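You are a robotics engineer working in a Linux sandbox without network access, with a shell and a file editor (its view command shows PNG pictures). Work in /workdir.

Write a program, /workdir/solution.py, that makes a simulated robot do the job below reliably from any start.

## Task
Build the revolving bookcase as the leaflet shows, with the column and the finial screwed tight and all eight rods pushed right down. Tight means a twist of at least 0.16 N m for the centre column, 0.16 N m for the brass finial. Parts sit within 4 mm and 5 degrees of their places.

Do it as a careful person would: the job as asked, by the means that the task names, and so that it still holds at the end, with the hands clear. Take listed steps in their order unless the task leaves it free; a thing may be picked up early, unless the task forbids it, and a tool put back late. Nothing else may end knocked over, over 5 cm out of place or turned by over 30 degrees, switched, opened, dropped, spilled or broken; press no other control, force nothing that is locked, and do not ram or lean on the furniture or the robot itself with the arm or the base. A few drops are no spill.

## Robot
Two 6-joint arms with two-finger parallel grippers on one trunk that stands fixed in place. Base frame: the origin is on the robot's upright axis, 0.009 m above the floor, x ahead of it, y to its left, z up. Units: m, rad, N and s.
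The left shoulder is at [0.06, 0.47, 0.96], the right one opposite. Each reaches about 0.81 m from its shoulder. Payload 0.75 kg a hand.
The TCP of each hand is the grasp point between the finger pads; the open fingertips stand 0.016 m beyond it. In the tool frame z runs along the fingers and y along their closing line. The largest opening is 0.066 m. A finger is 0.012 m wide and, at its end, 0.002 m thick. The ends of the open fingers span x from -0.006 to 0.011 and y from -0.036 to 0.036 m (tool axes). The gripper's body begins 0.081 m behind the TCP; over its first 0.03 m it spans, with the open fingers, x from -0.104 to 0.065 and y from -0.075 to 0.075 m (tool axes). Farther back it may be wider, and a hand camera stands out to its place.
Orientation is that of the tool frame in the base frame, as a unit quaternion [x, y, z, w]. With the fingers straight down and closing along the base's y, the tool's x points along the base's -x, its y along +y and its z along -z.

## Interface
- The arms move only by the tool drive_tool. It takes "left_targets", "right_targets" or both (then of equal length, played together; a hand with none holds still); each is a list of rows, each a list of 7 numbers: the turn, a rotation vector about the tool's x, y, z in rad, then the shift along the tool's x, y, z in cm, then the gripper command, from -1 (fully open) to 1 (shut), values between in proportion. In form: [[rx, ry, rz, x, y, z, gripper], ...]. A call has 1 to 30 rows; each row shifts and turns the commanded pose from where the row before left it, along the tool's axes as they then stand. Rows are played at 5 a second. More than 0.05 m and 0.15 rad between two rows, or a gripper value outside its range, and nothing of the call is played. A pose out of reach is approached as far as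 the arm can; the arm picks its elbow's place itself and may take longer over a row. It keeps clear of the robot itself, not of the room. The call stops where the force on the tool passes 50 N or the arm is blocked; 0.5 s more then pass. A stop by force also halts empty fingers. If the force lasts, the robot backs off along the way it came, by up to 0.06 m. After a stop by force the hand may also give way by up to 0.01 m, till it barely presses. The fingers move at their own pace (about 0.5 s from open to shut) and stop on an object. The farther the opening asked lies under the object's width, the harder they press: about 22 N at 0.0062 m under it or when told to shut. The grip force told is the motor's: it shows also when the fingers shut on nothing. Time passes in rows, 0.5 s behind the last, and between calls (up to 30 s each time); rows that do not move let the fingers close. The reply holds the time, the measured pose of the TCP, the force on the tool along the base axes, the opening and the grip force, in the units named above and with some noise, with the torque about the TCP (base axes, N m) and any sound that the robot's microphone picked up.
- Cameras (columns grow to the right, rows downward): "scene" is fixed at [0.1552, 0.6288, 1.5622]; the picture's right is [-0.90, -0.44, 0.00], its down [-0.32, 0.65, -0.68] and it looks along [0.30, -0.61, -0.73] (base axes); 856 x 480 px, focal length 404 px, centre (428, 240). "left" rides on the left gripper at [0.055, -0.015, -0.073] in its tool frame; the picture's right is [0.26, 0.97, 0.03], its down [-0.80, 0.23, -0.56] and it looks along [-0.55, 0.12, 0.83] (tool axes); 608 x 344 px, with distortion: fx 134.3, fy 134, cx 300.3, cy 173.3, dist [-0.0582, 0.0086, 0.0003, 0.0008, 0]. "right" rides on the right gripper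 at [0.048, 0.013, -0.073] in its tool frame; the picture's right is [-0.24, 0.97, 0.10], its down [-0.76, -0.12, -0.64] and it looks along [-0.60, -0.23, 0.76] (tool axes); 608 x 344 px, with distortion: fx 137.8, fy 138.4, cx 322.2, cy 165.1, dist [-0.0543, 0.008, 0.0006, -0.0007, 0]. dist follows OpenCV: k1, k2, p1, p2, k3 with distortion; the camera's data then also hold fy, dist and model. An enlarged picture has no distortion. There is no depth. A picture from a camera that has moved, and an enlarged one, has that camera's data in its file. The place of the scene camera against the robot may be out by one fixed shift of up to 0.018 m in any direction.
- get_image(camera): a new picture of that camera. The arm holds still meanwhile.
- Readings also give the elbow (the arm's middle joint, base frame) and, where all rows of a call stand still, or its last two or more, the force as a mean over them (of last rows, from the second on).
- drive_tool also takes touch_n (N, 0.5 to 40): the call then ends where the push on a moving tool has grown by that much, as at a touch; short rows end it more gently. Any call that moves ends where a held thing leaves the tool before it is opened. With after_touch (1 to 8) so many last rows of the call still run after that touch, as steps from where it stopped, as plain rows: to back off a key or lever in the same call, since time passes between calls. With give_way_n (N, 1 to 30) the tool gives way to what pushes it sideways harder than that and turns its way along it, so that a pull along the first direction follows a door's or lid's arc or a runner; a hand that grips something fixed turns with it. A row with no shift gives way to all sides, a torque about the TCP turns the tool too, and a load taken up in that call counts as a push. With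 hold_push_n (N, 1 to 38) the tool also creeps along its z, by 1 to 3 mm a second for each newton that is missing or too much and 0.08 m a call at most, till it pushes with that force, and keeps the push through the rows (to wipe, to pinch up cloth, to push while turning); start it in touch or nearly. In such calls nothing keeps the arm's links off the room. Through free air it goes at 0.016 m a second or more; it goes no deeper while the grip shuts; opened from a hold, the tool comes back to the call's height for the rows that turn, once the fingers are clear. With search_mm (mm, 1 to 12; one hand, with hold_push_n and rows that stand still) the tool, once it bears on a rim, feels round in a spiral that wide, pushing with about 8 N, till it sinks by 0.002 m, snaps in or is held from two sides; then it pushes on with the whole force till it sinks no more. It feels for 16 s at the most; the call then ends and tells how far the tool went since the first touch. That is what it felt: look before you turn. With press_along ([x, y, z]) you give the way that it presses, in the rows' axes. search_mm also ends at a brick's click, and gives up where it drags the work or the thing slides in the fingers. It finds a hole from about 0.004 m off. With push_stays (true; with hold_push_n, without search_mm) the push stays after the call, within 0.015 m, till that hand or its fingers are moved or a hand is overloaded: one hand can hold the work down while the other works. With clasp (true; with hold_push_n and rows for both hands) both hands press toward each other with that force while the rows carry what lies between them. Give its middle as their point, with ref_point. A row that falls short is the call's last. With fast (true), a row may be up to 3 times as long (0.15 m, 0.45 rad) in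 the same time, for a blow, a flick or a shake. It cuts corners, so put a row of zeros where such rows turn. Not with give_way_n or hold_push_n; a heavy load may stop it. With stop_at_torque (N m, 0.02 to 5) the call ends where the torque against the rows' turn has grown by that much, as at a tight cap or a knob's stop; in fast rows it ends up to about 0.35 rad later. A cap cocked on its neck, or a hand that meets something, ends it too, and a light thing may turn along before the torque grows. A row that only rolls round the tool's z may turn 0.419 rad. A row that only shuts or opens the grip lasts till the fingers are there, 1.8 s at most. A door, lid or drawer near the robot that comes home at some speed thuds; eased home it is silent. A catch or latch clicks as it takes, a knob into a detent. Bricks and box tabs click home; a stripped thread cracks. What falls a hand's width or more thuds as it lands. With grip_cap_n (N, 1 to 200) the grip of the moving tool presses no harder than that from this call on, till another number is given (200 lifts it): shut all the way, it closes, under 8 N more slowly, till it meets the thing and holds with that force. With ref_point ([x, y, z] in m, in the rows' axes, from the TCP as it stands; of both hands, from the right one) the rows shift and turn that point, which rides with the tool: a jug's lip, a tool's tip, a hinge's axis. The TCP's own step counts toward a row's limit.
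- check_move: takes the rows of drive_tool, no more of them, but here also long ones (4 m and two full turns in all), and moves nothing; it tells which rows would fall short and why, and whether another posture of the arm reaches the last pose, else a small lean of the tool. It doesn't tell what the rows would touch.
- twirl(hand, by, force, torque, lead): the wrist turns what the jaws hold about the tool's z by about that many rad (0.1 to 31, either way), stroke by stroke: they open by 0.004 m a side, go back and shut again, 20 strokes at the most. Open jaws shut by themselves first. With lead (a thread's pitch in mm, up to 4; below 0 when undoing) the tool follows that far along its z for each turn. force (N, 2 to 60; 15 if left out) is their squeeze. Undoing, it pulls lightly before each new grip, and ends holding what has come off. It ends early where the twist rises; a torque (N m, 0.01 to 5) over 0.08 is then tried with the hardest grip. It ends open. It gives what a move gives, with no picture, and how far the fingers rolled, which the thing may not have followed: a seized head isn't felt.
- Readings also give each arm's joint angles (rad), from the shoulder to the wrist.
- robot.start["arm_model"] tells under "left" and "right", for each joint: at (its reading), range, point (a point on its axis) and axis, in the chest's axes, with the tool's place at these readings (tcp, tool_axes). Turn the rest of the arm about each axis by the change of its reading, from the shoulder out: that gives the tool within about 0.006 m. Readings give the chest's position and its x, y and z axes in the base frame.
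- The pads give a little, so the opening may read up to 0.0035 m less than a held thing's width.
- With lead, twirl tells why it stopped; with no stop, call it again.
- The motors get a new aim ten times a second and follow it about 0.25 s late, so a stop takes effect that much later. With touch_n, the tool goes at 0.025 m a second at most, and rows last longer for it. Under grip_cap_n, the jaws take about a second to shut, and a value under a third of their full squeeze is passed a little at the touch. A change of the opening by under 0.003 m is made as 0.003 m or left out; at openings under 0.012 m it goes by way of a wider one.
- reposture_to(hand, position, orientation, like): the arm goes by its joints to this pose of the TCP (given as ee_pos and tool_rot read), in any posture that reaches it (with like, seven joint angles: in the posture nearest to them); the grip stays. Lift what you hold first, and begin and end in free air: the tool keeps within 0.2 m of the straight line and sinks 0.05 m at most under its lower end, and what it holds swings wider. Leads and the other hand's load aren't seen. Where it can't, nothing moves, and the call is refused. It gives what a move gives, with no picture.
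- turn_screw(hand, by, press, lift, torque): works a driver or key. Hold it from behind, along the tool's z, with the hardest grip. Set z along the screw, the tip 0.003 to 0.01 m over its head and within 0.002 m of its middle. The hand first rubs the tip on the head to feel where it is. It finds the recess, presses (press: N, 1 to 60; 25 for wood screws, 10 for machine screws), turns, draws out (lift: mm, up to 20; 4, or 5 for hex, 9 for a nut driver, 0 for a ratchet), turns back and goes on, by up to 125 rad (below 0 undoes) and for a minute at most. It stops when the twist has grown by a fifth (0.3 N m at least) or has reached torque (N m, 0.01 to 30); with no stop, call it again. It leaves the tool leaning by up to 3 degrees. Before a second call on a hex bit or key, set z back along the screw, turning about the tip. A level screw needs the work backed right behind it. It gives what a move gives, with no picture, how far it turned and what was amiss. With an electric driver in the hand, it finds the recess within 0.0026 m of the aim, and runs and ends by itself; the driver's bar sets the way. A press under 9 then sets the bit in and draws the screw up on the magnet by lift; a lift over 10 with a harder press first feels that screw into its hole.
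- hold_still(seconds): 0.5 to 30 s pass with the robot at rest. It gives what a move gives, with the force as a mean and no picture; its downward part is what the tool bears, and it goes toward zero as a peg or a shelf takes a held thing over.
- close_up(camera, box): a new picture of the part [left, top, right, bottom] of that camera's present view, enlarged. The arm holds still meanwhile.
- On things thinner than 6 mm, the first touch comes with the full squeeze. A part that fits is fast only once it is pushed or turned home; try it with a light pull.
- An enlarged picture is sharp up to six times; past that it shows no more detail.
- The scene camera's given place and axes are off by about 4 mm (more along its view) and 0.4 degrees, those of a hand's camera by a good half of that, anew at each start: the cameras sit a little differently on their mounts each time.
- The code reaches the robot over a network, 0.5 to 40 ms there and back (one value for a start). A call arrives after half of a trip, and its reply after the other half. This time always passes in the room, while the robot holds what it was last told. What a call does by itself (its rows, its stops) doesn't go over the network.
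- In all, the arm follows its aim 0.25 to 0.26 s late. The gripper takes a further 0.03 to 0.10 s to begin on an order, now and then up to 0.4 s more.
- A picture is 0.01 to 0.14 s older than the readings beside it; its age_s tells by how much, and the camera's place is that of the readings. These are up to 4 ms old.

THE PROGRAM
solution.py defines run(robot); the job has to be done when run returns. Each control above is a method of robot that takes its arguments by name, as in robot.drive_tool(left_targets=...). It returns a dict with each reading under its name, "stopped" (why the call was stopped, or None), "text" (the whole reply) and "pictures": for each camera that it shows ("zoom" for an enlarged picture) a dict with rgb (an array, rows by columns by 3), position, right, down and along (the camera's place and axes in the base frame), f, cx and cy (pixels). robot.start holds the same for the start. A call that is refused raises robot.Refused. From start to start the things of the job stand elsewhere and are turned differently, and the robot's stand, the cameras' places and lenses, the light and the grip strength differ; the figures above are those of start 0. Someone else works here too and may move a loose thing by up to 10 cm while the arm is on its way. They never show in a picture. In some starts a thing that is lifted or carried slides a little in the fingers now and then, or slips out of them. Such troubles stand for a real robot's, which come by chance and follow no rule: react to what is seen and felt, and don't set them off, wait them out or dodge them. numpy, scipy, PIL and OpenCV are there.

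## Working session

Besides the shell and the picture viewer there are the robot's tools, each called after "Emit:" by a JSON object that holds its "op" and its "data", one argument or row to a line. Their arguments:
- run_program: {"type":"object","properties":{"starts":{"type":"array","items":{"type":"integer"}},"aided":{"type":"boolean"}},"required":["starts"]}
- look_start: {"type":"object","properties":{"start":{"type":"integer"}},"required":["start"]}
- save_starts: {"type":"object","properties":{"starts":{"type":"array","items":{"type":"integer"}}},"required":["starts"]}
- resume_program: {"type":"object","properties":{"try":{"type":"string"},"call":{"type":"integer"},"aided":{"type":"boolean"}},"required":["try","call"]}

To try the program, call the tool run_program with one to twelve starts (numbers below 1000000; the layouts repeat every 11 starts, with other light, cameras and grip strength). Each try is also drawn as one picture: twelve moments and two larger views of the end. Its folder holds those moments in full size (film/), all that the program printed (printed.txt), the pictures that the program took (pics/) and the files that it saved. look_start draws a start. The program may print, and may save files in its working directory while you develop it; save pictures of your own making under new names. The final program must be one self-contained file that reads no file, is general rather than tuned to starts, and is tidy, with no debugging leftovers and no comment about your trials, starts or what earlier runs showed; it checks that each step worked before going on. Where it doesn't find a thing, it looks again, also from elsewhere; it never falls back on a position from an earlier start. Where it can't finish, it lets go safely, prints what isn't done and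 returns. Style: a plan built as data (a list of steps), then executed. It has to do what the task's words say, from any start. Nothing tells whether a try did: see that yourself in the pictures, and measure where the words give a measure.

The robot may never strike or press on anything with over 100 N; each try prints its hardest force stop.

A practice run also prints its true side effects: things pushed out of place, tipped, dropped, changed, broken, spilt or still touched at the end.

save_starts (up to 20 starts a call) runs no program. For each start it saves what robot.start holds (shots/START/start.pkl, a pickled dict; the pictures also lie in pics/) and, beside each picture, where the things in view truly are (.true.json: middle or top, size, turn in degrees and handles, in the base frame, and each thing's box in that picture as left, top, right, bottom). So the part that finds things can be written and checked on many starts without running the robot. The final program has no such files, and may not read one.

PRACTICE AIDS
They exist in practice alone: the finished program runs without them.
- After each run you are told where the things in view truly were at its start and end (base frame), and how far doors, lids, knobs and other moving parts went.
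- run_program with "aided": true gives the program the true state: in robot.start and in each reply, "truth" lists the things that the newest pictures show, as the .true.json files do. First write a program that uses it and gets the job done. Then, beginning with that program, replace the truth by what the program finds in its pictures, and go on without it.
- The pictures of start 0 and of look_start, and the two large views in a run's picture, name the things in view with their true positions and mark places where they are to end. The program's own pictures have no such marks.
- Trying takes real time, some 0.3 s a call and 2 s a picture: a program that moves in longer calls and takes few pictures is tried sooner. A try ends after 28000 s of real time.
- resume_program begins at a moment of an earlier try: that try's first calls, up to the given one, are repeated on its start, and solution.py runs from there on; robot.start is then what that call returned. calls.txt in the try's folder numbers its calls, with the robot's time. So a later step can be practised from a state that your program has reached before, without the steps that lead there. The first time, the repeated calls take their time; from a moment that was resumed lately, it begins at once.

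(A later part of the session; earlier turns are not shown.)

```bash
cd /workdir && cat src/e_arm.py src/g_plan.py
```

```text
# ---------------------------------------------------------------- cameras and arms

PLAY = np.array([2.7, 19, 6, 2, 4, 3.5]) * 1e-3
STIFFNESS = np.array([200.0, 300, 230, 80, 100, 20])
STRAIN = np.array([2.8, 8.5, 6.0])
SHOULDER, ROLL = np.eye(6)[[1, 5]]
WIDEST = 66 * MM
TREMOR = spread(0.2, 0.05)
FINGER_BALLS = MM * np.array([(3, 2, 11, 5.5), (2, 6, 0, 8), (1, 10, -14, 12), (-8, 13, -31, 12), (8, 13, -31, 12),
                              (-15, 16, -50, 13), (16, 16, -50, 13), (0, 16, -66, 16)])
HAND_BALLS = MM * np.array([(0, y, -91, 22) for y in (-57, -28, 0, 28, 57)]
                           + [(-88, 0, -117, 32), (-40, 0, -112, 28), (0, 0, -125, 33), (0, 0, -165, 42), (0, 0, -200, 40)])


class Setback(Exception):
    """Something went wrong that another try may mend."""


def picture_frame(picture):
    return pose(picture["position"], squared_up([picture["right"], picture["down"], picture["along"]]))


class Camera(Node):
    def __init__(self, name, picture, offset, parent=None):
        super().__init__(offset, parent)
        self.name, self.gains = name, colour_cast(picture["rgb"])
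        self.f, self.centre = float(picture["f"]), np.array([picture["cx"], picture["cy"]], float)
        self.size, self.barrel = np.array(picture["rgb"].shape[1::-1]), picture.get("dist", (0, 0))[:2]

    def pixels(self, points):
        local = apply(inverse(self.frame), points)
        flat = local[:, :2] / np.maximum(local[:, 2:], np.linalg.norm(local[:, :2], axis=1, keepdims=True) / 3)
        square = (flat ** 2).sum(1, keepdims=True)
        return self.centre + self.f * flat * (1 + self.barrel[0] * square + self.barrel[1] * square ** 2)

    def box(self, points, margin):
        """The part of the picture that holds the points with a margin in metres, or None."""
        padded = (np.asarray(points)[:, None] + margin * np.r_[np.eye(3), -np.eye(3)]).reshape(-1, 3)
        pixels = self.pixels(padded).clip(np.maximum(self.centre - 1.3 * self.f, 0), np.minimum(self.centre + 1.3 * self.f, self.size))
        if np.ptp(pixels, axis=0).min() < 2:
            return None
        half = np.maximum(np.ptp(pixels, axis=0), self.size / 6) / 2
        middle = np.clip((pixels.min(0) + pixels.max(0)) / 2, half, self.size - half)
        return [int(round(v)) for v in (*(middle - half), *(middle + half))]


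class Arm:
    """Drives one arm. Its joints are soft and trail their aim, so every aim leads by the play and the sag."""

    def __init__(self, robot, name, belief):
        self.robot, self.name, self.belief = robot, name, belief
        self.side = 1 if name == "left" else -1
        self.shoulder = np.array([0.06, 0.47 * self.side, 0.96])
        self.nominal = Linkage(self.shoulder)
        self.linkage = belief.add(Linkage(self.shoulder), np.r_[0.015, 0.012, 0.012, 0.04, 0.035, 0.05, spread(5, [0.3, 0.3, 0])])
        self.tool = belief.add(Node(np.eye(4), self.linkage), TREMOR)
        picture = robot.start["pictures"][name]
        read = pose(robot.start[name + "_ee_pos"], Rotation.from_quat(robot.start[name + "_tool_rot"]).as_matrix())
        self.mount = inverse(read) @ picture_frame(picture)
        self.camera = belief.add(Camera(name, picture, self.mount, self.tool), spread(2.5, 0.3))
        self.gaze = self.mount[:3, :3] @ unit([0, -min(0.55, 95 / self.camera.f), 1])
        self.read(robot.start)
        self.aim, self.opening, self.load = self.joints, WIDEST, None

    @property
    def joints(self):
        return self.linkage.joints

    def read(self, reply):
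        axes = Rotation.from_quat(reply[self.name + "_tool_rot"]).as_matrix()
        self.read_pose(pose(reply[self.name + "_ee_pos"], axes))
        self.width = float(reply[self.name + "_gripper_width"])
        self.force = np.array(reply.get(self.name + "_mean force", reply[self.name + "_ft_force"]), float)
        self.torque = np.array(reply[self.name + "_wrist_torque"], float)
        self.tool.offset = np.eye(4)
        self.belief.reset(self.tool, TREMOR)

    def read_pose(self, frame):
        joints = self.nominal.solve(frame)
        if np.isfinite(joints).all():
            self.linkage.read(joints)

    def balls(self, joints, opening):
        """Middles and radii of spheres that cover the arm, fingers first, for rows of joints."""
        elbow, _, tool = self.linkage.chain(joints)
        one = FINGER_BALLS + [0, opening / 2, 0, 0]
        hand = np.vstack([one, one * [1, -1, 1, 1], HAND_BALLS, np.r_[self.mount[:3, 3] - 6 * MM * EZ, 15 * MM]])
        middles = np.einsum("nij,mj->nmi", tool[:, :3, :3], hand[:, :3]) + tool[:, None, :3, 3]
        wrist, share = tool[:, :3, 3] - HAND_LENGTH * tool[:, :3, 2], np.arange(6)[:, None] / 6
        links = [elbow[:, None] + share * (end - elbow)[:, None] for end in (wrist, self.shoulder)]
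        return np.concatenate([middles] + links, 1), np.r_[hand[:, 3], np.full(12, 0.042)]

    def bodies(self):
        """The arm as shapes that hide things from a camera; the hand comes first."""
        tool, elbow = self.tool.frame, self.linkage.chain(self.joints)[0]
        wrist = apply(tool, -HAND_LENGTH * EZ)
        return [Body("finger", tool @ pose(EY * self.width / 2)), Body("thumb", tool @ pose(-EY * self.width / 2)), Body("palm", tool),
                Body("link", pose(wrist, swing(EZ, unit(elbow - wrist)))), Body("link", pose(self.shoulder - 0.3 * EZ)),
                Body("link", pose(self.shoulder, swing(EZ, unit(elbow - self.shoulder))))]

    @property
    def levers(self):
        """How the tool shifts for each joint's turn."""
        return self.linkage.jacobian(self.joints, self.tool.place)[:3]

    @property
    def push(self):
        """The force with which the tool bears down, as the shoulder feels it."""
        return self.levers[:, 1] @ self.force / self.levers[2, 1]

    def follow(self, path, trust=0.6, stride=6 * MM):
        """Passes through rows of joints. Where they come to rest tells, as far as trusted, where the aim really lies."""
        if not np.isfinite(path).all():
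            raise Setback("a pose is out of reach")
        firm = np.maximum(1 - 3e-3 / PLAY, 0)
        lead = np.clip((self.aim - self.joints) / PLAY, -firm, firm)
        start, before, aims = self.joints, self.joints, []
        for joints in path:
            moving = np.abs(joints - before) > 0.5e-3
            lead, before = np.where(moving, np.sign(joints - before), lead), np.where(moving, joints, before)
            aims += [start + lead * PLAY] * (not aims) + [joints + lead * PLAY]
        self.send(aims + aims[-1:] * 2, stride)
        slack = np.where((self.joints - start) * lead > 1.5e-3, lead, np.clip((self.aim - self.joints) / PLAY, -1, 1))
        self.aim = self.aim + trust * (self.joints + slack * PLAY - self.aim)

    def send(self, aims, stride=6 * MM, sway=0.145):
        rows, frame = [], self.nominal.forward(self.aim)
        for aim in aims:
            self.aim = np.clip(aim, JOINT_RANGE[0] - [0.1, 0.1, 0.14, 0.1, 0.1, 0.06], JOINT_RANGE[1] + 0.04)
            step = gap(self.nominal.forward(self.aim), frame)
            count = 1 + int(max(norm(step[:3]) / stride, norm(step[3:]) / sway))
            for _ in range(count):
                shift, spin = (step / count).reshape(2, 3) @ frame[:3, :3]
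                rows.append([float(v) for v in (*spin, *(100 * shift), np.clip(1 - 2 * self.opening / WIDEST, -1, 1))])
                frame = nudged(frame, step / count)
        for first in range(0, len(rows), 30):
            reply = self.robot.drive_tool(**{self.name + "_targets": rows[first:first + 30]})
            self.read(reply)
            if reply["stopped"]:
                self.aim = self.joints
                raise Setback(reply["stopped"])

    def glide(self, goal, pace=5 * MM, free=True):
        """Moves the tool along a straight line."""
        start = self.tool.frame
        step = gap(goal, start)
        count = 1 + int(max(norm(step[:3]), 0.15 * norm(step[3:])) / pace)
        self.follow(self.linkage.solve(np.array([nudged(start, step * k / count) for k in range(1, count + 1)])), 0.6 * free)

    def miss(self, goal, point=None):
        """How far a point that rides with the tool is from where the goal would have it."""
        point = self.tool.place if point is None else point
        return apply(goal @ inverse(self.tool.frame), point) - point

    def yields(self):
        """Gives way, and tells so, if the joints bear more than friction and a carried part explain."""
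        torques = np.r_[self.force, self.torque] @ self.linkage.jacobian(self.joints, self.tool.place)
        strained = (np.abs(torques[:3]) > STRAIN).any()
        if strained:
            self.ease()
        return strained

    def settle(self, goal, tolerance=2 * MM, rider=None):
        """Glides to a pose in free air and corrects until the tool, or a node that rides on it, is there."""
        for attempt in range(6):
            self.glide(goal)
            if self.yields():
                raise Setback("the hand met something")
            if norm(self.miss(goal, rider and rider.place) * [1, 1, 0.5]) < tolerance * (1 + 0.15 * attempt):
                return

    def trim(self, rider, target, drop=0.0, tolerance=0.35 * MM):
        """Leaves the wrist still and lines a rider up so that the shoulder alone drops it onto the target."""
        for attempt in range(14):
            levers = self.linkage.jacobian(self.joints, rider.place)[:3, :3]
            turns = np.linalg.solve(levers, target + drop * levers[:, 1] / levers[2, 1] - rider.place)
            errors = np.abs(turns) * np.linalg.norm(levers - np.outer(levers[:, 1], levers[2] / levers[2, 1]), axis=0)
            wanted = errors > tolerance * (1 + 0.08 * attempt)
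            rise = rider.place[2] + wanted[2] * turns[2] * levers[2, 2] - target[2] - drop
            wanted[1], turns[1] = abs(rise) > 1.5 * MM + 0.2 * drop, -rise / levers[2, 1]
            if not wanted.any() or self.yields():
                return
            self.follow([self.joints + np.r_[turns * wanted, 0, 0, 0]])

    def sink(self, goal, force=8.0, swinging=False):
        """Goes down to a pose in short stages, or by the shoulder alone to its height; tells whether nothing stopped it."""
        calm, height = self.push, self.tool.place[2]
        while self.tool.place[2] > goal[2, 3] + 0.5 * MM:
            give = self.levers[2, 1] ** 2 / STIFFNESS[1]
            if self.push > calm + force or self.tool.place[2] - height > 12 * MM + 1.5 * force * give:
                return False
            height -= np.clip(self.tool.place[2] - goal[2, 3], 3 * give, (5 if swinging else 8) * give)
            if swinging:
                self.follow([self.joints + SHOULDER * (height - self.tool.place[2]) / self.levers[2, 1]], 0, 2 * MM)
            else:
                self.glide(shifted(goal, (height - goal[2, 3]) * EZ), 3 * MM, free=False)
        return True

    def press(self, force, roll=0.0):
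        """Bears straight down, or pulls up, on something fixed, and then rolls the hand."""
        torques = -force * self.levers[2] * [0, 1, 1, 0, 0, 0]
        aim = self.joints + np.sign(torques) * PLAY + torques / STIFFNESS
        self.send([aim] + [aim + roll * ROLL] * 2, 3 * MM, 0.06)

    def ease(self):
        """Takes all strain off the joints."""
        self.send([self.joints] * 2)

    def jaws(self, opening):
        self.opening = opening
        self.send([self.aim] * 4)


# ---------------------------------------------------------------- getting around things

def awkwardness(joints):
    """A cost for rows of joints: infinite out of range, high near the limits."""
    room = np.nan_to_num(np.minimum(joints - JOINT_RANGE[0], JOINT_RANGE[1] - joints), nan=-1)
    joints = np.nan_to_num(joints)
    cost = (ramp(room, np.array([0.3, 0.15, 0.45, 0.6, 0.4, 0.15]) + [0, 0, 0, 0, -0.2, 0.3], 0) ** 2).sum(-1)
    return np.where((room < 0).any(-1), np.inf, cost + 0.15 * joints[..., 3] ** 2 + 0.04 * joints[..., 5] ** 2)


def skin_of(part, frame):
    """Points all over a part that stands at a frame."""
    return apply(frame, np.concatenate([shape.skin() for shape in part.shapes]) * part.size * MM)


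class Pilot:
    """Finds free poses and paths for the arms."""

    def __init__(self, scene):
        self.scene, self.random = scene, np.random.default_rng(1)

    def gaps(self, points, radii, bodies):
        """The least gap, up to 0.1 m, between each row of spheres and the bodies."""
        out = np.full(points.shape[:2], 0.1)
        radii = np.broadcast_to(radii, out.shape)
        for body in bodies:
            middle, radius = body.ball()
            near = ((points - middle) ** 2).sum(-1) < (radius + radii + 0.06) ** 2
            if near.any():
                out[near] = np.minimum(out[near], body.distance(points[near]) - radii[near])
        return out.min(1)

    def room(self, points, radii, *without):
        """The least gap between each row of spheres and the table, the platform and the parts."""
        others = [part for part in self.scene.parts if part not in without] + [self.scene.plinth]
        return np.minimum(self.gaps(points, radii, others), (points[..., 2] - radii).min(1) - self.scene.height)

    def clearance(self, arm, joints, opening):
        """The least gap between the arm, with what it holds, and anything else, for each row of joints."""
        points, radii = arm.balls(joints, opening)
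        if arm.load:
            tool, cargo = arm.linkage.forward(joints), skin_of(arm.load, arm.load.offset)
            points = np.concatenate([points, np.einsum("nij,mj->nmi", tool[:, :3, :3], cargo) + tool[:, None, :3, 3]], 1)
            radii = np.r_[radii, np.zeros(len(cargo))]
        other = self.scene.other(arm)
        tips = (np.linalg.norm(points - apply(other.tool.frame, -0.03 * EZ), axis=-1) - radii).min(1) - 0.065
        return np.min([tips, self.gaps(points, radii, other.bodies()[2:]), self.room(points, radii, arm.load)], axis=0)

    def elbow_room(self, arm, joints, opening, part, *without):
        """The least gap for an arm whose fingers are around a part and may come close to its neighbours."""
        points, radii = arm.balls(joints, opening)
        fingers = np.arange(len(radii)) < 2 * len(FINGER_BALLS)
        return np.minimum(self.gaps(points[:, ~fingers], radii[~fingers], [part]), self.room(points, radii - 6 * MM * fingers, part, *without))

    def path(self, arm, goal, detours):
        """Joints along a path round the shoulder. Each detour is a share of the way, a height, a pull inward and a lean."""
        start, last = arm.tool.frame, arm.linkage.solve(goal)
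        first, final = ((bearing(f[:3, 3] - arm.shoulder), norm((f[:3, 3] - arm.shoulder)[:2]), f[2, 3]) for f in (start, goal))
        rough = (last - arm.joints) @ [1, 0, 0, 0, 0, -1]
        twist = rough + wrap(twist_of(goal[:3, :3] @ start[:3, :3].T) - rough)
        tipping = turn_of(turn(-twist * EZ) @ goal[:3, :3] @ start[:3, :3].T)
        knots = np.array([(first[0] + share * (final[0] - first[0]), first[1] + share * (final[1] - first[1]) - pull, height, share, lean)
                          for share, height, pull, lean in [(0, first[2], 0, 0), *detours, (1, final[2], 0, 0)]])
        weights = [max(first[1], final[1]), 1, 1, 0.25 * np.hypot(twist, norm(tipping)), 0.25]
        rows = np.concatenate([np.linspace(a, b, int(np.ceil(norm((b - a) * weights) / 0.018)) + 1)[1:]
                               for a, b in zip(knots, knots[1:])] + [knots[-1:]])
        angle, radius, height, share, lean = rows.T
        outward = rotations(2, angle)
        axes = outward @ rotations(1, -lean) @ rotations(2, share * twist - angle) @ Rotation.from_rotvec(np.outer(share, tipping)).as_matrix()
        return arm.linkage.solve(pose(level(arm.shoulder) + radius[:, None] * outward[..., 0] + np.outer(height, EZ), axes @ start[:3, :3]))

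    def travel(self, arm, goal, margin=25 * MM):
        """Takes the tool, and what it holds, to a pose by a free path."""
        opening = max(arm.width, arm.opening)
        ends = np.array([arm.joints, arm.linkage.solve(goal)])
        if not np.isfinite(ends).all():
            raise Setback("a pose is out of reach")
        tight = self.clearance(arm, ends, opening)
        low, high = np.minimum(JOINT_RANGE[0], ends.min(0) - 0.01), np.maximum(JOINT_RANGE[1], ends.max(0) + 0.01)
        best, least = None, np.inf
        for path in self.routes(arm, goal):
            if ((path > low) & (path < high)).all() and np.abs(np.diff(np.r_[ends[:1], path], axis=0)).max() < 0.25:
                hand = arm.balls(np.r_[ends, path], opening)[0]
                away = np.linalg.norm(hand[2:, None] - hand[:2], axis=-1).mean(-1)
                wanted = np.minimum((tight - 2 * MM + 0.2 * away).min(1), margin)
                short = (wanted - self.clearance(arm, path, opening)).max()
                if short < least:
                    best, least = path, short
                if short <= 0:
                    break
        if least > 0.6 * margin:
            raise Setback("no free path")
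        arm.follow(best, 0.9, 40 * MM)

    def routes(self, arm, goal):
        """Paths to a pose, the plainest first. Boards are kept level."""
        heights, ends = (arm.tool.place[2], goal[2, 3]), np.array([arm.joints, arm.linkage.solve(goal)])
        most_lean = 0 if arm.load and arm.load.kind in ("shelf", "top") else 0.6
        yield self.path(arm, goal, [])
        for rise, pull in itertools.product(np.arange(0, 0.21, 0.04), (0, 0.06, 0.12)):
            yield self.path(arm, goal, [(share, max(heights) + rise, pull, 0) for share in (0, 1)])
        for count in range(500):
            shares = np.sort(np.clip(self.random.uniform([-0.2, 0, 0.7], [0.3, 1, 1.2]), 0, 1))
            rise, pull, lean = self.random.random((3, 1)) * self.random.uniform(0.2, 1, (3, 3)) * [[0.35], [0.3], [most_lean]]
            yield self.path(arm, goal, list(zip(shares, np.interp(shares, (0, 1), heights) + rise, pull - 0.04, lean)))
            if most_lean and (count > 150 or not arm.load):
                knots = ends[[0, 0, 1, 1]]
                knots[1:3] += self.random.random() * self.random.uniform([-0.3, -0.9, -0.5, -0.3, -0.5, -0.3], [0.3, 0, 0.7, 0.3, 0.5, 0.3], (2, 6))
                yield np.concatenate([np.linspace(a, b, 2 + int(norm((b - a) * [30, 30, 25, 12, 12, 8])))[1:] for a, b in zip(knots, knots[1:])])

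    def above(self, arm, rise):
        """The tool's pose raised by so much, and drawn back along the fingers or inward where the reach calls for it."""
        tool = arm.tool.frame
        steps = [share * rise * EZ - back * rise * level(tool[:3, 2]) - pull * unit(level(tool[:3, 3] - arm.shoulder))
                 for share in (1, 0.7, 0.4) for pull in (0, 8 * MM) for back in (0, 0.7)]
        goals = shifted(tool, np.array(steps + [np.zeros(3)]))
        return goals[np.argmax(np.r_[np.isfinite(awkwardness(arm.linkage.solve(goals[:-1]))), True])]

    def park(self, arm):
        """Draws the arm in over the robot's platform, where it hides least from the scene camera."""
        scene = self.scene
        spots = np.array([[x, y, scene.height] for x in (0.24, 0.34, 0.5) for y in np.arange(-0.55, 0.5, 0.05)])
        angles = -arm.side * np.array([85, 100, 115, 130]) * DEG
        goals = pose(arm.shoulder + 0.24 * rotations(2, angles)[..., 0] + 0.06 * EZ, attitude(angles))
        self.travel(arm, goals[np.argmin(self.hiding(arm, arm.linkage.solve(goals), spots) + 0.03 * np.abs(angles))])

    def hiding(self, arm, joints, spots):
        """The share of the spots that each row of joints hides from the scene camera."""
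        points, radii = arm.balls(joints, WIDEST)
        eye = self.scene.camera.place
        along = (points - eye) @ unit(spots - eye).T
        return (((points - eye) ** 2).sum(-1)[..., None] - along ** 2 < (radii[:, None] + 0.01) ** 2).any(1).mean(1)

    def gaze_poses(self, arm, point, distances, leans, rolls=(-0.6, 0.6)):
        """Random tool poses from which the hand's camera sees a point past the fingers, and their joints."""
        towards = bearing(point - arm.shoulder) + self.random.uniform(-1.1, 1.1, 1500)
        distance, lean, roll = (self.random.uniform(*span, 1500) for span in (distances, leans, rolls))
        axes = attitude(towards, lean, roll)
        goals = pose(point - distance[:, None] * (axes @ arm.gaze) - axes @ arm.mount[:3, 3], axes)
        joints = arm.linkage.solve(goals)
        usable = np.isfinite(awkwardness(joints)) & (np.linalg.norm(goals[:, :2, 3] - arm.shoulder[:2], axis=1) > 0.2)
        return goals[usable], joints[usable]

    def face(self, arm, points, goals, joints, cost, without=(), margin=35 * MM):
        """Goes to the cheapest of the poses that is free and shows the points."""
        screens = [part for part in self.scene.parts if part not in without]
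        screens += [self.scene.plinth] + [body for other in self.scene.arms if other is not arm for body in other.bodies()]
        eyes = (goals @ arm.mount)[:, :3, 3]
        blind = [cast_rays(point, unit(eyes - point), screens)[0] < np.linalg.norm(eyes - point, axis=1) for point in points]
        order = np.argsort(cost + awkwardness(joints) + 3 * np.mean(blind, axis=0))[:150]
        for index in order[self.clearance(arm, joints[order], WIDEST) > margin][:3]:
            try:
                arm.opening = WIDEST
                return self.travel(arm, goals[index], max(25 * MM, 0.7 * margin))
            except Setback as setback:
                if "path" not in str(setback):
                    raise
        raise Setback("no place to look from")

    def inspect(self, arm, part, distances=(0.18, 0.3), leans=(0.1, 0.9), rolls=(-0.6, 0.6), margin=35 * MM):
        goals, joints = self.gaze_poses(arm, part.ball()[0], distances, leans, rolls)
        self.face(arm, part.corners()[::3], goals, joints, self.random.random(len(goals)), [part], margin)

    def watch(self, arm, points, without=()):
        """Stands back on the arm's own side, with the points in sight of both its camera and the scene camera."""
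        middle = points.mean(0)
        goals, joints = self.gaze_poses(arm, middle, (0.32, 0.56), (0.6, 1.45))
        aside = arm.side * (goals[:, 1, 3] - middle[1])
        around = np.concatenate([points + 0.06 * heading(angle) for angle in (0, 2, 4)])
        cost = 2 * self.hiding(arm, joints, around) + 4 * ramp(aside, 0.3, 0.2) + away(goals[:, :3, 3], middle) + 2 * goals[:, 2, 3]
        self.face(arm, points, goals, joints, cost, without, 50 * MM)
```

```bash
cd /workdir && cat src/a_geom.py src/b_shapes.py src/b_tree.py
```

```text
"""Builds the revolving bookcase with two soft arms, guided by fitting part models to pictures."""
import contextlib
import copy
import itertools
from collections import namedtuple

import cv2
import numpy as np
from scipy.spatial import ConvexHull
from scipy.spatial.transform import Rotation

MM = 0.001
DEG = np.pi / 180
EX, EY, EZ = np.eye(3)


# ---------------------------------------------------------------- geometry

def norm(v):
    return float(np.linalg.norm(v))


def unit(v):
    v = np.asarray(v, float)
    return v / np.maximum(np.linalg.norm(v, axis=-1, keepdims=True), 1e-12)


def turn(vector):
    return cv2.Rodrigues(np.asarray(vector, float))[0]


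def turn_of(matrix):
    return Rotation.from_matrix(matrix).as_rotvec()


def pose(place=(0, 0, 0), axes=np.eye(3)):
    out = np.zeros(np.broadcast_shapes(np.shape(place)[:-1], np.shape(axes)[:-2]) + (4, 4))
    out[..., :3, :3], out[..., :3, 3], out[..., 3, 3] = axes, place, 1
    return out


def upright(place, yaw=0.0):
    return pose(place, turn(EZ * yaw))


def inverse(frame):
    return pose(-frame[:3, :3].T @ frame[:3, 3], frame[:3, :3].T)


def apply(frame, points):
    return np.asarray(points, float) @ frame[:3, :3].T + frame[:3, 3]


def shifted(frame, shift):
    return pose(frame[..., :3, 3] + shift, frame[..., :3, :3])


def nudged(frame, step):
    """The frame shifted by step[:3] and turned about its own origin by step[3:], in world axes."""
    return pose(frame[:3, 3] + step[:3], turn(step[3:]) @ frame[:3, :3])


def gap(goal, frame):
    """The step that nudges the frame onto the goal."""
    return np.r_[goal[:3, 3] - frame[:3, 3], turn_of(goal[:3, :3] @ frame[:3, :3].T)]


def bearing(v):
    return float(np.arctan2(v[1], v[0]))


def heading(angle):
    return np.array([np.cos(angle), np.sin(angle), 0.0])


def wrap(angle, period=2 * np.pi):
    return (angle + period / 2) % period - period / 2


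def level(v):
    return np.array([v[0], v[1], 0.0])


def away(points, place):
    return np.linalg.norm((points - place)[..., :2], axis=-1)


def tilt(frame):
    return float(np.arccos(np.clip(frame[2, 2], -1, 1)))


def swing(a, b):
    """The smallest rotation that takes the direction a to b."""
    axis = np.cross(a, b)
    return turn(unit(axis) * np.arctan2(norm(axis), np.dot(a, b)))


def twist_of(matrix):
    """The part of a rotation that turns about the vertical."""
    return float(np.arctan2(matrix[1, 0] - matrix[0, 1], matrix[0, 0] + matrix[1, 1]))


def squared_up(columns):
    u, _, v = np.linalg.svd(np.array(columns, float).T)
    return u @ v


# ---------------------------------------------------------------- shapes (in mm, at nominal size)

RED, OAK, PINE, BRASS, POLISHED, IRON, STEEL, GLARE, HOLLOW, HAND = range(10)
WOODS = RED, OAK, PINE
OUTLINE, OVERLAP, CREASE, RIM = range(4)


def edge_rows(points, tangents, outward, kind, material):
    """Edge samples as rows: point, tangent, outward direction, kind of edge, material."""
    rows = np.empty((len(points), 11))
    rows[:, :3], rows[:, 3:6], rows[:, 6:9], rows[:, 9], rows[:, 10] = points, tangents, outward, kind, material
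    return rows


def line_rows(a, b, outward, kind, material, spacing):
    count = int(np.clip(round(norm(b - a) / spacing), 0, 160))
    share = (np.arange(count) + 0.5) / max(count, 1)
    return edge_rows(a + share[:, None] * (b - a), unit(b - a), outward, kind, material)


def outside(excess):
    """Signed distance from a box, given by how much a point exceeds it along each axis."""
    return np.linalg.norm(np.maximum(excess, 0), axis=-1) + np.minimum(excess.max(-1), 0)


class Block:
    """A box with bevelled edges."""

    def __init__(self, low, high, material, bevel=1.0):
        self.low, self.high = np.array(low, float), np.array(high, float)
        self.material, self.bevel = material, bevel

    def corners(self):
        return np.array([np.where([i & 1, i & 2, i & 4], self.high, self.low) for i in range(8)])

    def skin(self):
        ticks = [np.linspace(a, b, 2 + int((b - a) / 24)) for a, b in zip(self.low, self.high)]
        return np.stack(np.meshgrid(*ticks), -1).reshape(-1, 3)

    def distance(self, points):
        return outside(np.maximum(self.low - points, points - self.high))

    def edges(self, eye, spacing):
        middle, half = (self.low + self.high) / 2, (self.high - self.low) / 2 - self.bevel
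        rows = []
        for k in range(3):
            along, first, second = np.roll(np.eye(3), -k, axis=0)
            for a, b in ((first, second), (first, -second), (-first, second), (-first, -second)):
                core = middle + (a + b) * half
                faces = [face for face in (a, b) if (eye - core) @ face > self.bevel]
                if faces:
                    outward = unit(np.cross(along, eye - core))
                    outward *= np.sign(outward @ (a + b)) or 1
                    kind, bulge = (OUTLINE, outward) if len(faces) == 1 else (CREASE, unit(a + b))
                    grazing = unit(eye - core) @ min(faces, key=lambda face: face @ outward) < 0.2
                    ends = core + self.bevel * bulge + np.outer([-1, 1], along * half)
                    rows.append(line_rows(*ends, outward, kind, GLARE if grazing else self.material, spacing))
        return rows

    def hit(self, eye, rays):
        rays = np.where(np.abs(rays) < 1e-12, 1e-12, rays)
        a, b = (self.low - eye) / rays, (self.high - eye) / rays
        near, far = np.minimum(a, b).max(1), np.maximum(a, b).min(1)
        return np.where((near < far) & (near > 0), near, np.inf), np.full(len(rays), self.material)


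class Turned:
    """A solid of revolution about z; the profile lists radius, height and the material from there on."""

    def __init__(self, *profile):
        self.r, self.z, self.material = np.array(profile, float).T
        self.normal = unit(np.c_[np.diff(self.z), -np.diff(self.r)])

    def corners(self):
        ring = np.array([heading(a) for a in np.arange(8) * np.pi / 4])
        return np.concatenate([r * ring + z * EZ for r, z in zip(self.r, self.z)])

    def skin(self):
        heights = np.linspace(self.z.min(), self.z.max(), 2 + int(np.ptp(self.z) / 15))[1:-1]
        return np.concatenate([self.corners(), heights[:, None] * EZ])

    def distance(self, points):
        flat = np.c_[np.hypot(points[:, 0], points[:, 1]), points[:, 2]][:, None]
        start, run = np.c_[self.r, self.z][:-1], np.c_[np.diff(self.r), np.diff(self.z)]
        share = np.clip(((flat - start) * run).sum(-1) / (run * run).sum(-1), 0, 1)
        nearest = np.linalg.norm(flat - start - share[..., None] * run, axis=-1).min(1)
        solid = self.material != HOLLOW
        return np.where(flat[:, 0, 0] < np.interp(points[:, 2], self.z[solid], self.r[solid], 0, 0), -nearest, nearest)

    def edges(self, eye, spacing):
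        away, facing = max(norm(eye[:2]), 1e-6), bearing(eye)
        rows = []
        for i, (out, up) in enumerate(self.normal):
            if out > 0.05 and self.material[i] != HOLLOW:
                limit = (self.r[i] - up / out * (eye[2] - self.z[i])) / away
                for side in (1, -1) if abs(limit) < 1 else ():
                    radial = heading(facing + side * np.arccos(limit))
                    a, b = (self.r[j] * radial + self.z[j] * EZ for j in (i, i + 1))
                    rows.append(line_rows(a, b, out * radial + up * EZ, OUTLINE, self.material[i], spacing))
            if i and self.r[i] > 0 and self.normal[i - 1, 0] * up - self.normal[i - 1, 1] * out > 0:
                rows.append(self.ridge(i, eye, spacing))
        return rows

    def ridge(self, i, eye, spacing):
        count = int(np.clip(2 * np.pi * self.r[i] / spacing, 8, 240))
        angle = np.arange(count) * 2 * np.pi / count
        radial = np.c_[np.cos(angle), np.sin(angle), np.zeros(count)]
        points = self.r[i] * radial + self.z[i] * EZ
        before, after = (out * radial + up * EZ for out, up in self.normal[i - 1:i + 1])
        first, second = (((eye - points) * n).sum(1) > 0 for n in (before, after))
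        tangents = np.cross(EZ, radial)
        if self.material[i] == HOLLOW:
            return edge_rows(points, tangents, -radial, RIM, self.material[i - 1])[first]
        if self.material[i - 1] == HOLLOW:
            return edge_rows(points, tangents, -radial, RIM, self.material[i])[second]
        rows = edge_rows(points, tangents, before + after, np.where(first & second, CREASE, OUTLINE),
                         np.where(first, self.material[i - 1], self.material[i]))
        return rows[first | second if self.normal[i - 1] @ self.normal[i] < 0.5 else first ^ second]

    def hit(self, eye, rays):
        out, up = self.normal.T
        r0, r1, z0, z1 = self.r[:-1], self.r[1:], self.z[:-1], self.z[1:]
        rise = np.where(np.abs(rays[:, 2:]) < 1e-12, 1e-12, rays[:, 2:])
        aa, ab, bb = (rays[:, :2] ** 2).sum(1)[:, None], (rays[:, :2] @ eye[:2])[:, None], eye[:2] @ eye[:2]
        flat = np.abs(out) < 0.02
        slope = -up / np.where(flat, 1, out)
        base = r0 + slope * (eye[2] - z0)
        a, b, c = aa - (slope * rise) ** 2, ab - base * slope * rise, bb - base ** 2
        with np.errstate(invalid="ignore", divide="ignore"):
            reach = np.where(flat, (z0 - eye[2]) / rise, (-b - np.sign(out) * np.sqrt(b * b - a * c)) / a)
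            height, radius = eye[2] + reach * rise, np.sqrt(aa * reach ** 2 + 2 * ab * reach + bb)
            inside = np.where(flat, (radius - r0) * (radius - r1), (height - z0) * (height - z1)) <= 0
            reach = np.where(inside & (reach > 0), reach, np.inf)
        return reach.min(1), self.material[reach.argmin(1)]


class Recesses:
    """The dark mouths of a board's rod holes and grooves, repeated at each quarter turn."""

    def __init__(self, hole_height, hole_radius, groove_height=None):
        self.hole_height, self.hole_radius, self.groove_height = hole_height, hole_radius, groove_height

    def edges(self, eye, spacing):
        if eye[2] < self.hole_height + 0.3 * norm(eye[:2]):
            return []
        count = int(np.clip(12 * self.hole_radius / spacing, 6, 20))
        radial = np.array([heading(a) for a in np.arange(count) * 2 * np.pi / count])
        mouth = self.hole_height * EZ + self.hole_radius * radial
        rows = [edge_rows(hole + mouth, np.cross(EZ, radial), -radial, RIM, RED) for hole in ROD_HOLES]
        for groove in GROOVES if self.groove_height else ():
            for side in (1, -1):
                for a, b, inward in (([-59, 4.4, 0], [59, 4.4, 0], -EY), ([60.5, -3, 0], [60.5, 3, 0], -EX)):
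                    a, b = apply(groove, side * np.array([a, b])) + self.groove_height * EZ
                    rows.append(line_rows(a, b, groove[:3, :3] @ inward * side, RIM, RED, 1.5 * spacing))
        return rows


class Moved:
    """A shape away from the origin."""

    def __init__(self, shape, place):
        self.shape, self.place = shape, place

    def corners(self):
        return self.shape.corners() + self.place

    def distance(self, points):
        return self.shape.distance(points - self.place)

    def edges(self, eye, spacing):
        return [rows + np.r_[self.place, np.zeros(8)] for rows in self.shape.edges(eye - self.place, spacing)]

    def hit(self, eye, rays):
        return self.shape.hit(eye - self.place, rays)


class Hull:
    """A convex piece of the robot, which only hides things."""

    def __init__(self, points):
        self.points, self.planes = np.array(points, float), ConvexHull(points).equations

    def corners(self):
        return self.points

    def hit(self, eye, rays):
        slope = rays @ self.planes[:, :3].T
        reach = -(self.planes @ np.r_[eye, 1]) / np.where(np.abs(slope) < 1e-12, 1e-12, slope)
        near, far = np.where(slope < 0, reach, 0).max(1), np.where(slope < 0, np.inf, reach).min(1)
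        return np.where(near < far, near, np.inf), np.full(len(rays), HAND)


def finger(*sections):
    """A stretch of a finger from cross-sections: z, least x, greatest x, inner y, outer y."""
    return Hull([(x, y, z) for z, *span in sections for x in span[:2] for y in span[2:]])


QUARTERS = np.array([upright((0, 0, 0), k * np.pi / 2) for k in range(4)])
ROD_HOLES = np.array([apply(quarter, hole) for quarter in QUARTERS for hole in ([98.3, 57.1, 0], [98.3, 98.3, 0])])
GROOVES = QUARTERS @ pose([44.6, 25.7, 0])
RACK_SLOTS = [pose([x, y, 6]) for x in (-70, 70) for y in (-24, 24)]
STAND_HOLES = [pose([x, y, 6]) for x in (-75, -25, 25, 75) for y in (-23, 23)]

SHAPES = {
    "foot": [Turned((0, 0, IRON), (80.5, 0, IRON), (80.5, 9.1, IRON), (54.7, 14.3, IRON), (22, 19, IRON), (22, 24, IRON),
                    (6, 24, STEEL), (6, 74, STEEL), (3.8, 75.5, STEEL), (3.8, 86, STEEL), (2.8, 87, STEEL), (0, 87, STEEL))],
    "ring": [Turned((6.4, 0, BRASS), (20, 0, BRASS), (21, 1, BRASS), (21, 9, BRASS), (20, 10, BRASS),
                    (6.4, 10, HOLLOW), (6.4, 0, HOLLOW))],
    "shelf": [Block([-110, -110, 0], [110, 110, 16.5], RED, 0.6),
              Turned((19, 16.5, RED), (19, 39, RED), (18, 40, RED), (6.3, 40, HOLLOW), (6.3, 16.5, HOLLOW))],
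    "column": [Turned((3.9, 12, HOLLOW), (3.9, 0, RED), (17.8, 0, RED), (17.8, 15.1, RED), (13.7, 21.5, RED),
                      (15.6, 59.3, RED), (13.6, 98.3, RED), (17.7, 104.6, RED), (17.7, 129.3, RED), (5.8, 129.3, STEEL),
                      (5.8, 155, STEEL), (3.6, 156.5, STEEL), (3.6, 167, STEEL), (2.6, 168, STEEL), (0, 168, STEEL))],
    "partition": [Block([-60, -4, 0], [60, 4, 161], OAK, 0.6)],
    "top": [Block([-110, -110, 0], [110, 110, 10], RED, 0.6),
            Turned((18.7, 10, RED), (18.7, 27, RED), (17.7, 28, RED), (6.2, 28, HOLLOW), (6.2, 10, HOLLOW))],
    "rod": [Turned((0, 0, POLISHED), (1.2, 0, POLISHED), (2.9, 4, POLISHED), (2.9, 172.5, POLISHED), (7, 172.5, POLISHED),
                   (7, 185, POLISHED), (0, 189, POLISHED))],
    "finial": [Turned((0, 0, POLISHED), (14.5, 0, POLISHED), (14.5, 12.5, POLISHED), (13.5, 12.5, POLISHED),
                      (6, 18, POLISHED), (8.5, 23, POLISHED), (1.6, 31.5, POLISHED), (0, 31.5, POLISHED))],
    "rack": [Block([-140.2, -41.8, 0], [140.2, 41.8, 30.6], PINE)],
    "stand": [Block([-100.5, -42.7, 0], [100.5, 42.7, 37.7], PINE)],
    "plinth": [Block([-400, -600, 785], [175, 600, 835], HAND)],
    "link": [Block([-36, -36, -30], [36, 36, 335], HAND)],
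    "palm": [Block([-22, -76, -104], [22, 76, -71], HAND), Block([-116, -25, -140], [-30, 25, -95], HAND),
             Block([-36, -36, -200], [36, 36, -100], HAND)],
}
for side, name in ((1, "finger"), (-1, "thumb")):
    sections = np.array([(17, -3.5, 9.5, -0.7, 2), (-30, -20.5, 19.5, 4, 23), (-42, -25, 28, 5, 26),
                         (-56, -28, 29, 6.5, 26), (-75, -20, 20, 6.5, 26)]) * [1, 1, 1, side, side]
    SHAPES[name] = [finger(*sections[:2]), finger(*sections[1:])]
HOLDERS = {"rack": ("partition", RACK_SLOTS), "stand": ("rod", STAND_HOLES)}
MARKS = {"shelf": [Recesses(16.5, 4.4, 16.3)], "top": [Recesses(9.5, 3.3)]}
CORNERS = {kind: np.concatenate([shape.corners() for shape in shapes]) for kind, shapes in SHAPES.items()}


# ---------------------------------------------------------------- poses and the doubt about them

def twists(frame, point):
    """How a point shifts and turns, in world axes, per shift and turn of the frame along its own axes."""
    axes = frame[:3, :3]
    return np.block([[axes, np.cross(axes.T, point - frame[:3, 3]).T], [np.zeros((3, 3)), axes]])


def spread(shift, angle):
    """Standard deviations of a pose, from mm and degrees."""
    return np.r_[np.broadcast_to(shift, 3) * MM, np.broadcast_to(angle, 3) * DEG]


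class Node:
    """A frame that rides on a parent."""

    def __init__(self, offset, parent=None):
        self.offset, self.parent, self.slot = offset, parent, None

    @property
    def frame(self):
        return self.offset if self.parent is None else self.parent.frame @ self.offset

    @property
    def place(self):
        return self.frame[:3, 3].copy()

    @property
    def axis(self):
        return self.frame[:3, 2].copy()

    @property
    def yaw(self):
        return bearing(self.frame[:3, 0])

    def motions(self, point):
        return twists(self.frame, point)

    def correct(self, step):
        self.offset = self.offset @ pose(step[:3], turn(step[3:]))


class Body(Node):
    """A shape at a pose. Its play tells how far its pieces may be out of place."""

    play = 0.0

    def __init__(self, kind, frame=np.eye(4), size=1.0):
        super().__init__(frame)
        self.kind, self.size, self.shapes, self.outline = kind, size, SHAPES[kind], CORNERS[kind]

    def twin(self, frame, growth=0.0):
        other = copy.copy(self)
        other.offset, other.parent, other.slot, other.size = frame, None, None, self.size * (1 + growth)
        return other

    def filled(self, places):
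        """A twin of a holder, in one piece with the parts that stand at the given places in it."""
        other = self.twin(self.frame)
        other.shapes = self.shapes + [Moved(SHAPES[HOLDERS[self.kind][0]][0], place) for place in places]
        other.outline, other.play = np.concatenate([shape.corners() for shape in other.shapes]), 2 * MM
        return other

    def at(self, points):
        return apply(self.frame, np.asarray(points, float) * self.size * MM)

    def local(self, points):
        return apply(inverse(self.frame), points) / (self.size * MM)

    def corners(self):
        return self.at(self.outline)

    def ball(self):
        """Middle and radius of a sphere around the body."""
        low, high = self.outline.min(0), self.outline.max(0)
        return self.at((low + high) / 2), norm(high - low) / 2 * self.size * MM

    def distance(self, points):
        local = self.local(points)
        return np.min([shape.distance(local) for shape in self.shapes], axis=0) * self.size * MM

    def seat(self, frame):
        """The world pose of a frame that is given in the body's own mm."""
        return self.frame @ pose(frame[..., :3, 3] * self.size * MM, frame[..., :3, :3])


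class Belief:
    """One Kalman filter over the kit's size, the arms' and cameras' calibration and the poses of all parts."""

    def __init__(self):
        self.size, self.nodes = 1.0, []
        self.covariance = np.array([[0.04 ** 2]])

    def add(self, node, deviations):
        count = len(self.covariance)
        node.slot = slice(count, count + len(deviations))
        self.covariance = np.pad(self.covariance, (0, len(deviations)))
        self.nodes.append(node)
        self.reset(node, deviations)
        return node

    def reset(self, node, deviations):
        self.covariance[node.slot, :] = self.covariance[:, node.slot] = 0
        self.covariance[node.slot, node.slot] = np.diag(np.square(deviations))

    def jacobian(self, node, point):
        out = np.zeros((6, len(self.covariance)))
        while node is not None:
            if node.slot is not None:
                out[:, node.slot] = node.motions(point)
            node = node.parent
        return out

    def loosen(self, node, deviations, about=None):
        """Adds doubt along and about the axes of the given frame."""
        about = node.frame if about is None else about
        root = np.linalg.solve(node.motions(node.place), twists(about, node.place)) * deviations
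        self.covariance[node.slot, node.slot] += root @ root.T

    def put(self, node, parent, frame, deviations, about=None):
        """Starts afresh on a node's pose."""
        node.parent, node.offset = parent, inverse(parent.frame) @ frame
        if node.slot is None:
            self.add(node, np.zeros(6))
        self.reset(node, np.zeros(6))
        self.loosen(node, deviations, about)

    def attach(self, node, parent):
        """Lets a node ride on another parent, keeping all that is known of its pose."""
        frame, point = node.frame, node.place
        change = np.eye(len(self.covariance))
        change[node.slot] = np.linalg.solve(node.motions(point), self.jacobian(node, point) - self.jacobian(parent, point))
        self.covariance = change @ self.covariance @ change.T
        node.parent, node.offset = parent, inverse(parent.frame) @ frame

    def relation(self, node, other, point):
        """Jacobian and covariance of a node's shift at a point, its turn and its growth, against another node."""
        rows = np.vstack([self.jacobian(node, point) - self.jacobian(other, point), np.eye(1, len(self.covariance))])
        return rows, rows @ self.covariance @ rows.T

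    def doubt(self, node, other, point):
        return np.sqrt(np.abs(np.diag(self.relation(node, other, point)[1])[:6]))

    def sighting(self, body, camera):
        """As relation, with the error that any one picture of the body has."""
        rows, covariance = self.relation(body, camera, body.place)
        corners = body.corners()
        middle, length = corners.mean(0), np.ptp(corners, axis=0).max()
        error = 0.15 * MM + 0.2 * MM * norm(middle - camera.place)
        root = np.eye(7)
        root[:6, :6] = twists(pose(middle), body.place)
        root[:3, 6] = body.place - middle
        root = root * np.r_[[error] * 3, [2 * error / length] * 3, 2.5 * error / length]
        return rows, covariance + root @ root.T

    def absorb(self, fit):
        """Takes a fit into account."""
        body, camera = fit.body, fit.view.camera
        seen, done = inverse(fit.view.frame) @ fit.found.frame, 0
        for _ in range(3):
            rows, covariance = self.sighting(body, camera)
            error = np.r_[gap(camera.frame @ seen, body.frame), fit.found.size / body.size - 1]
            gain = self.covariance @ rows.T @ np.linalg.inv(np.eye(7) + fit.information @ covariance)
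            step = gain @ (fit.gradient + fit.information @ (error + (rows * done).sum(1)))
            self.correct(step - done)
            done = step
        self.covariance -= gain @ fit.information @ rows @ self.covariance
        self.covariance = (self.covariance + self.covariance.T) / 2
        fit.view.frame = camera.frame

    def correct(self, step):
        self.size *= 1 + step[0]
        for node in self.nodes:
            node.correct(step[node.slot])
            if isinstance(node, Body):
                node.size = self.size
```

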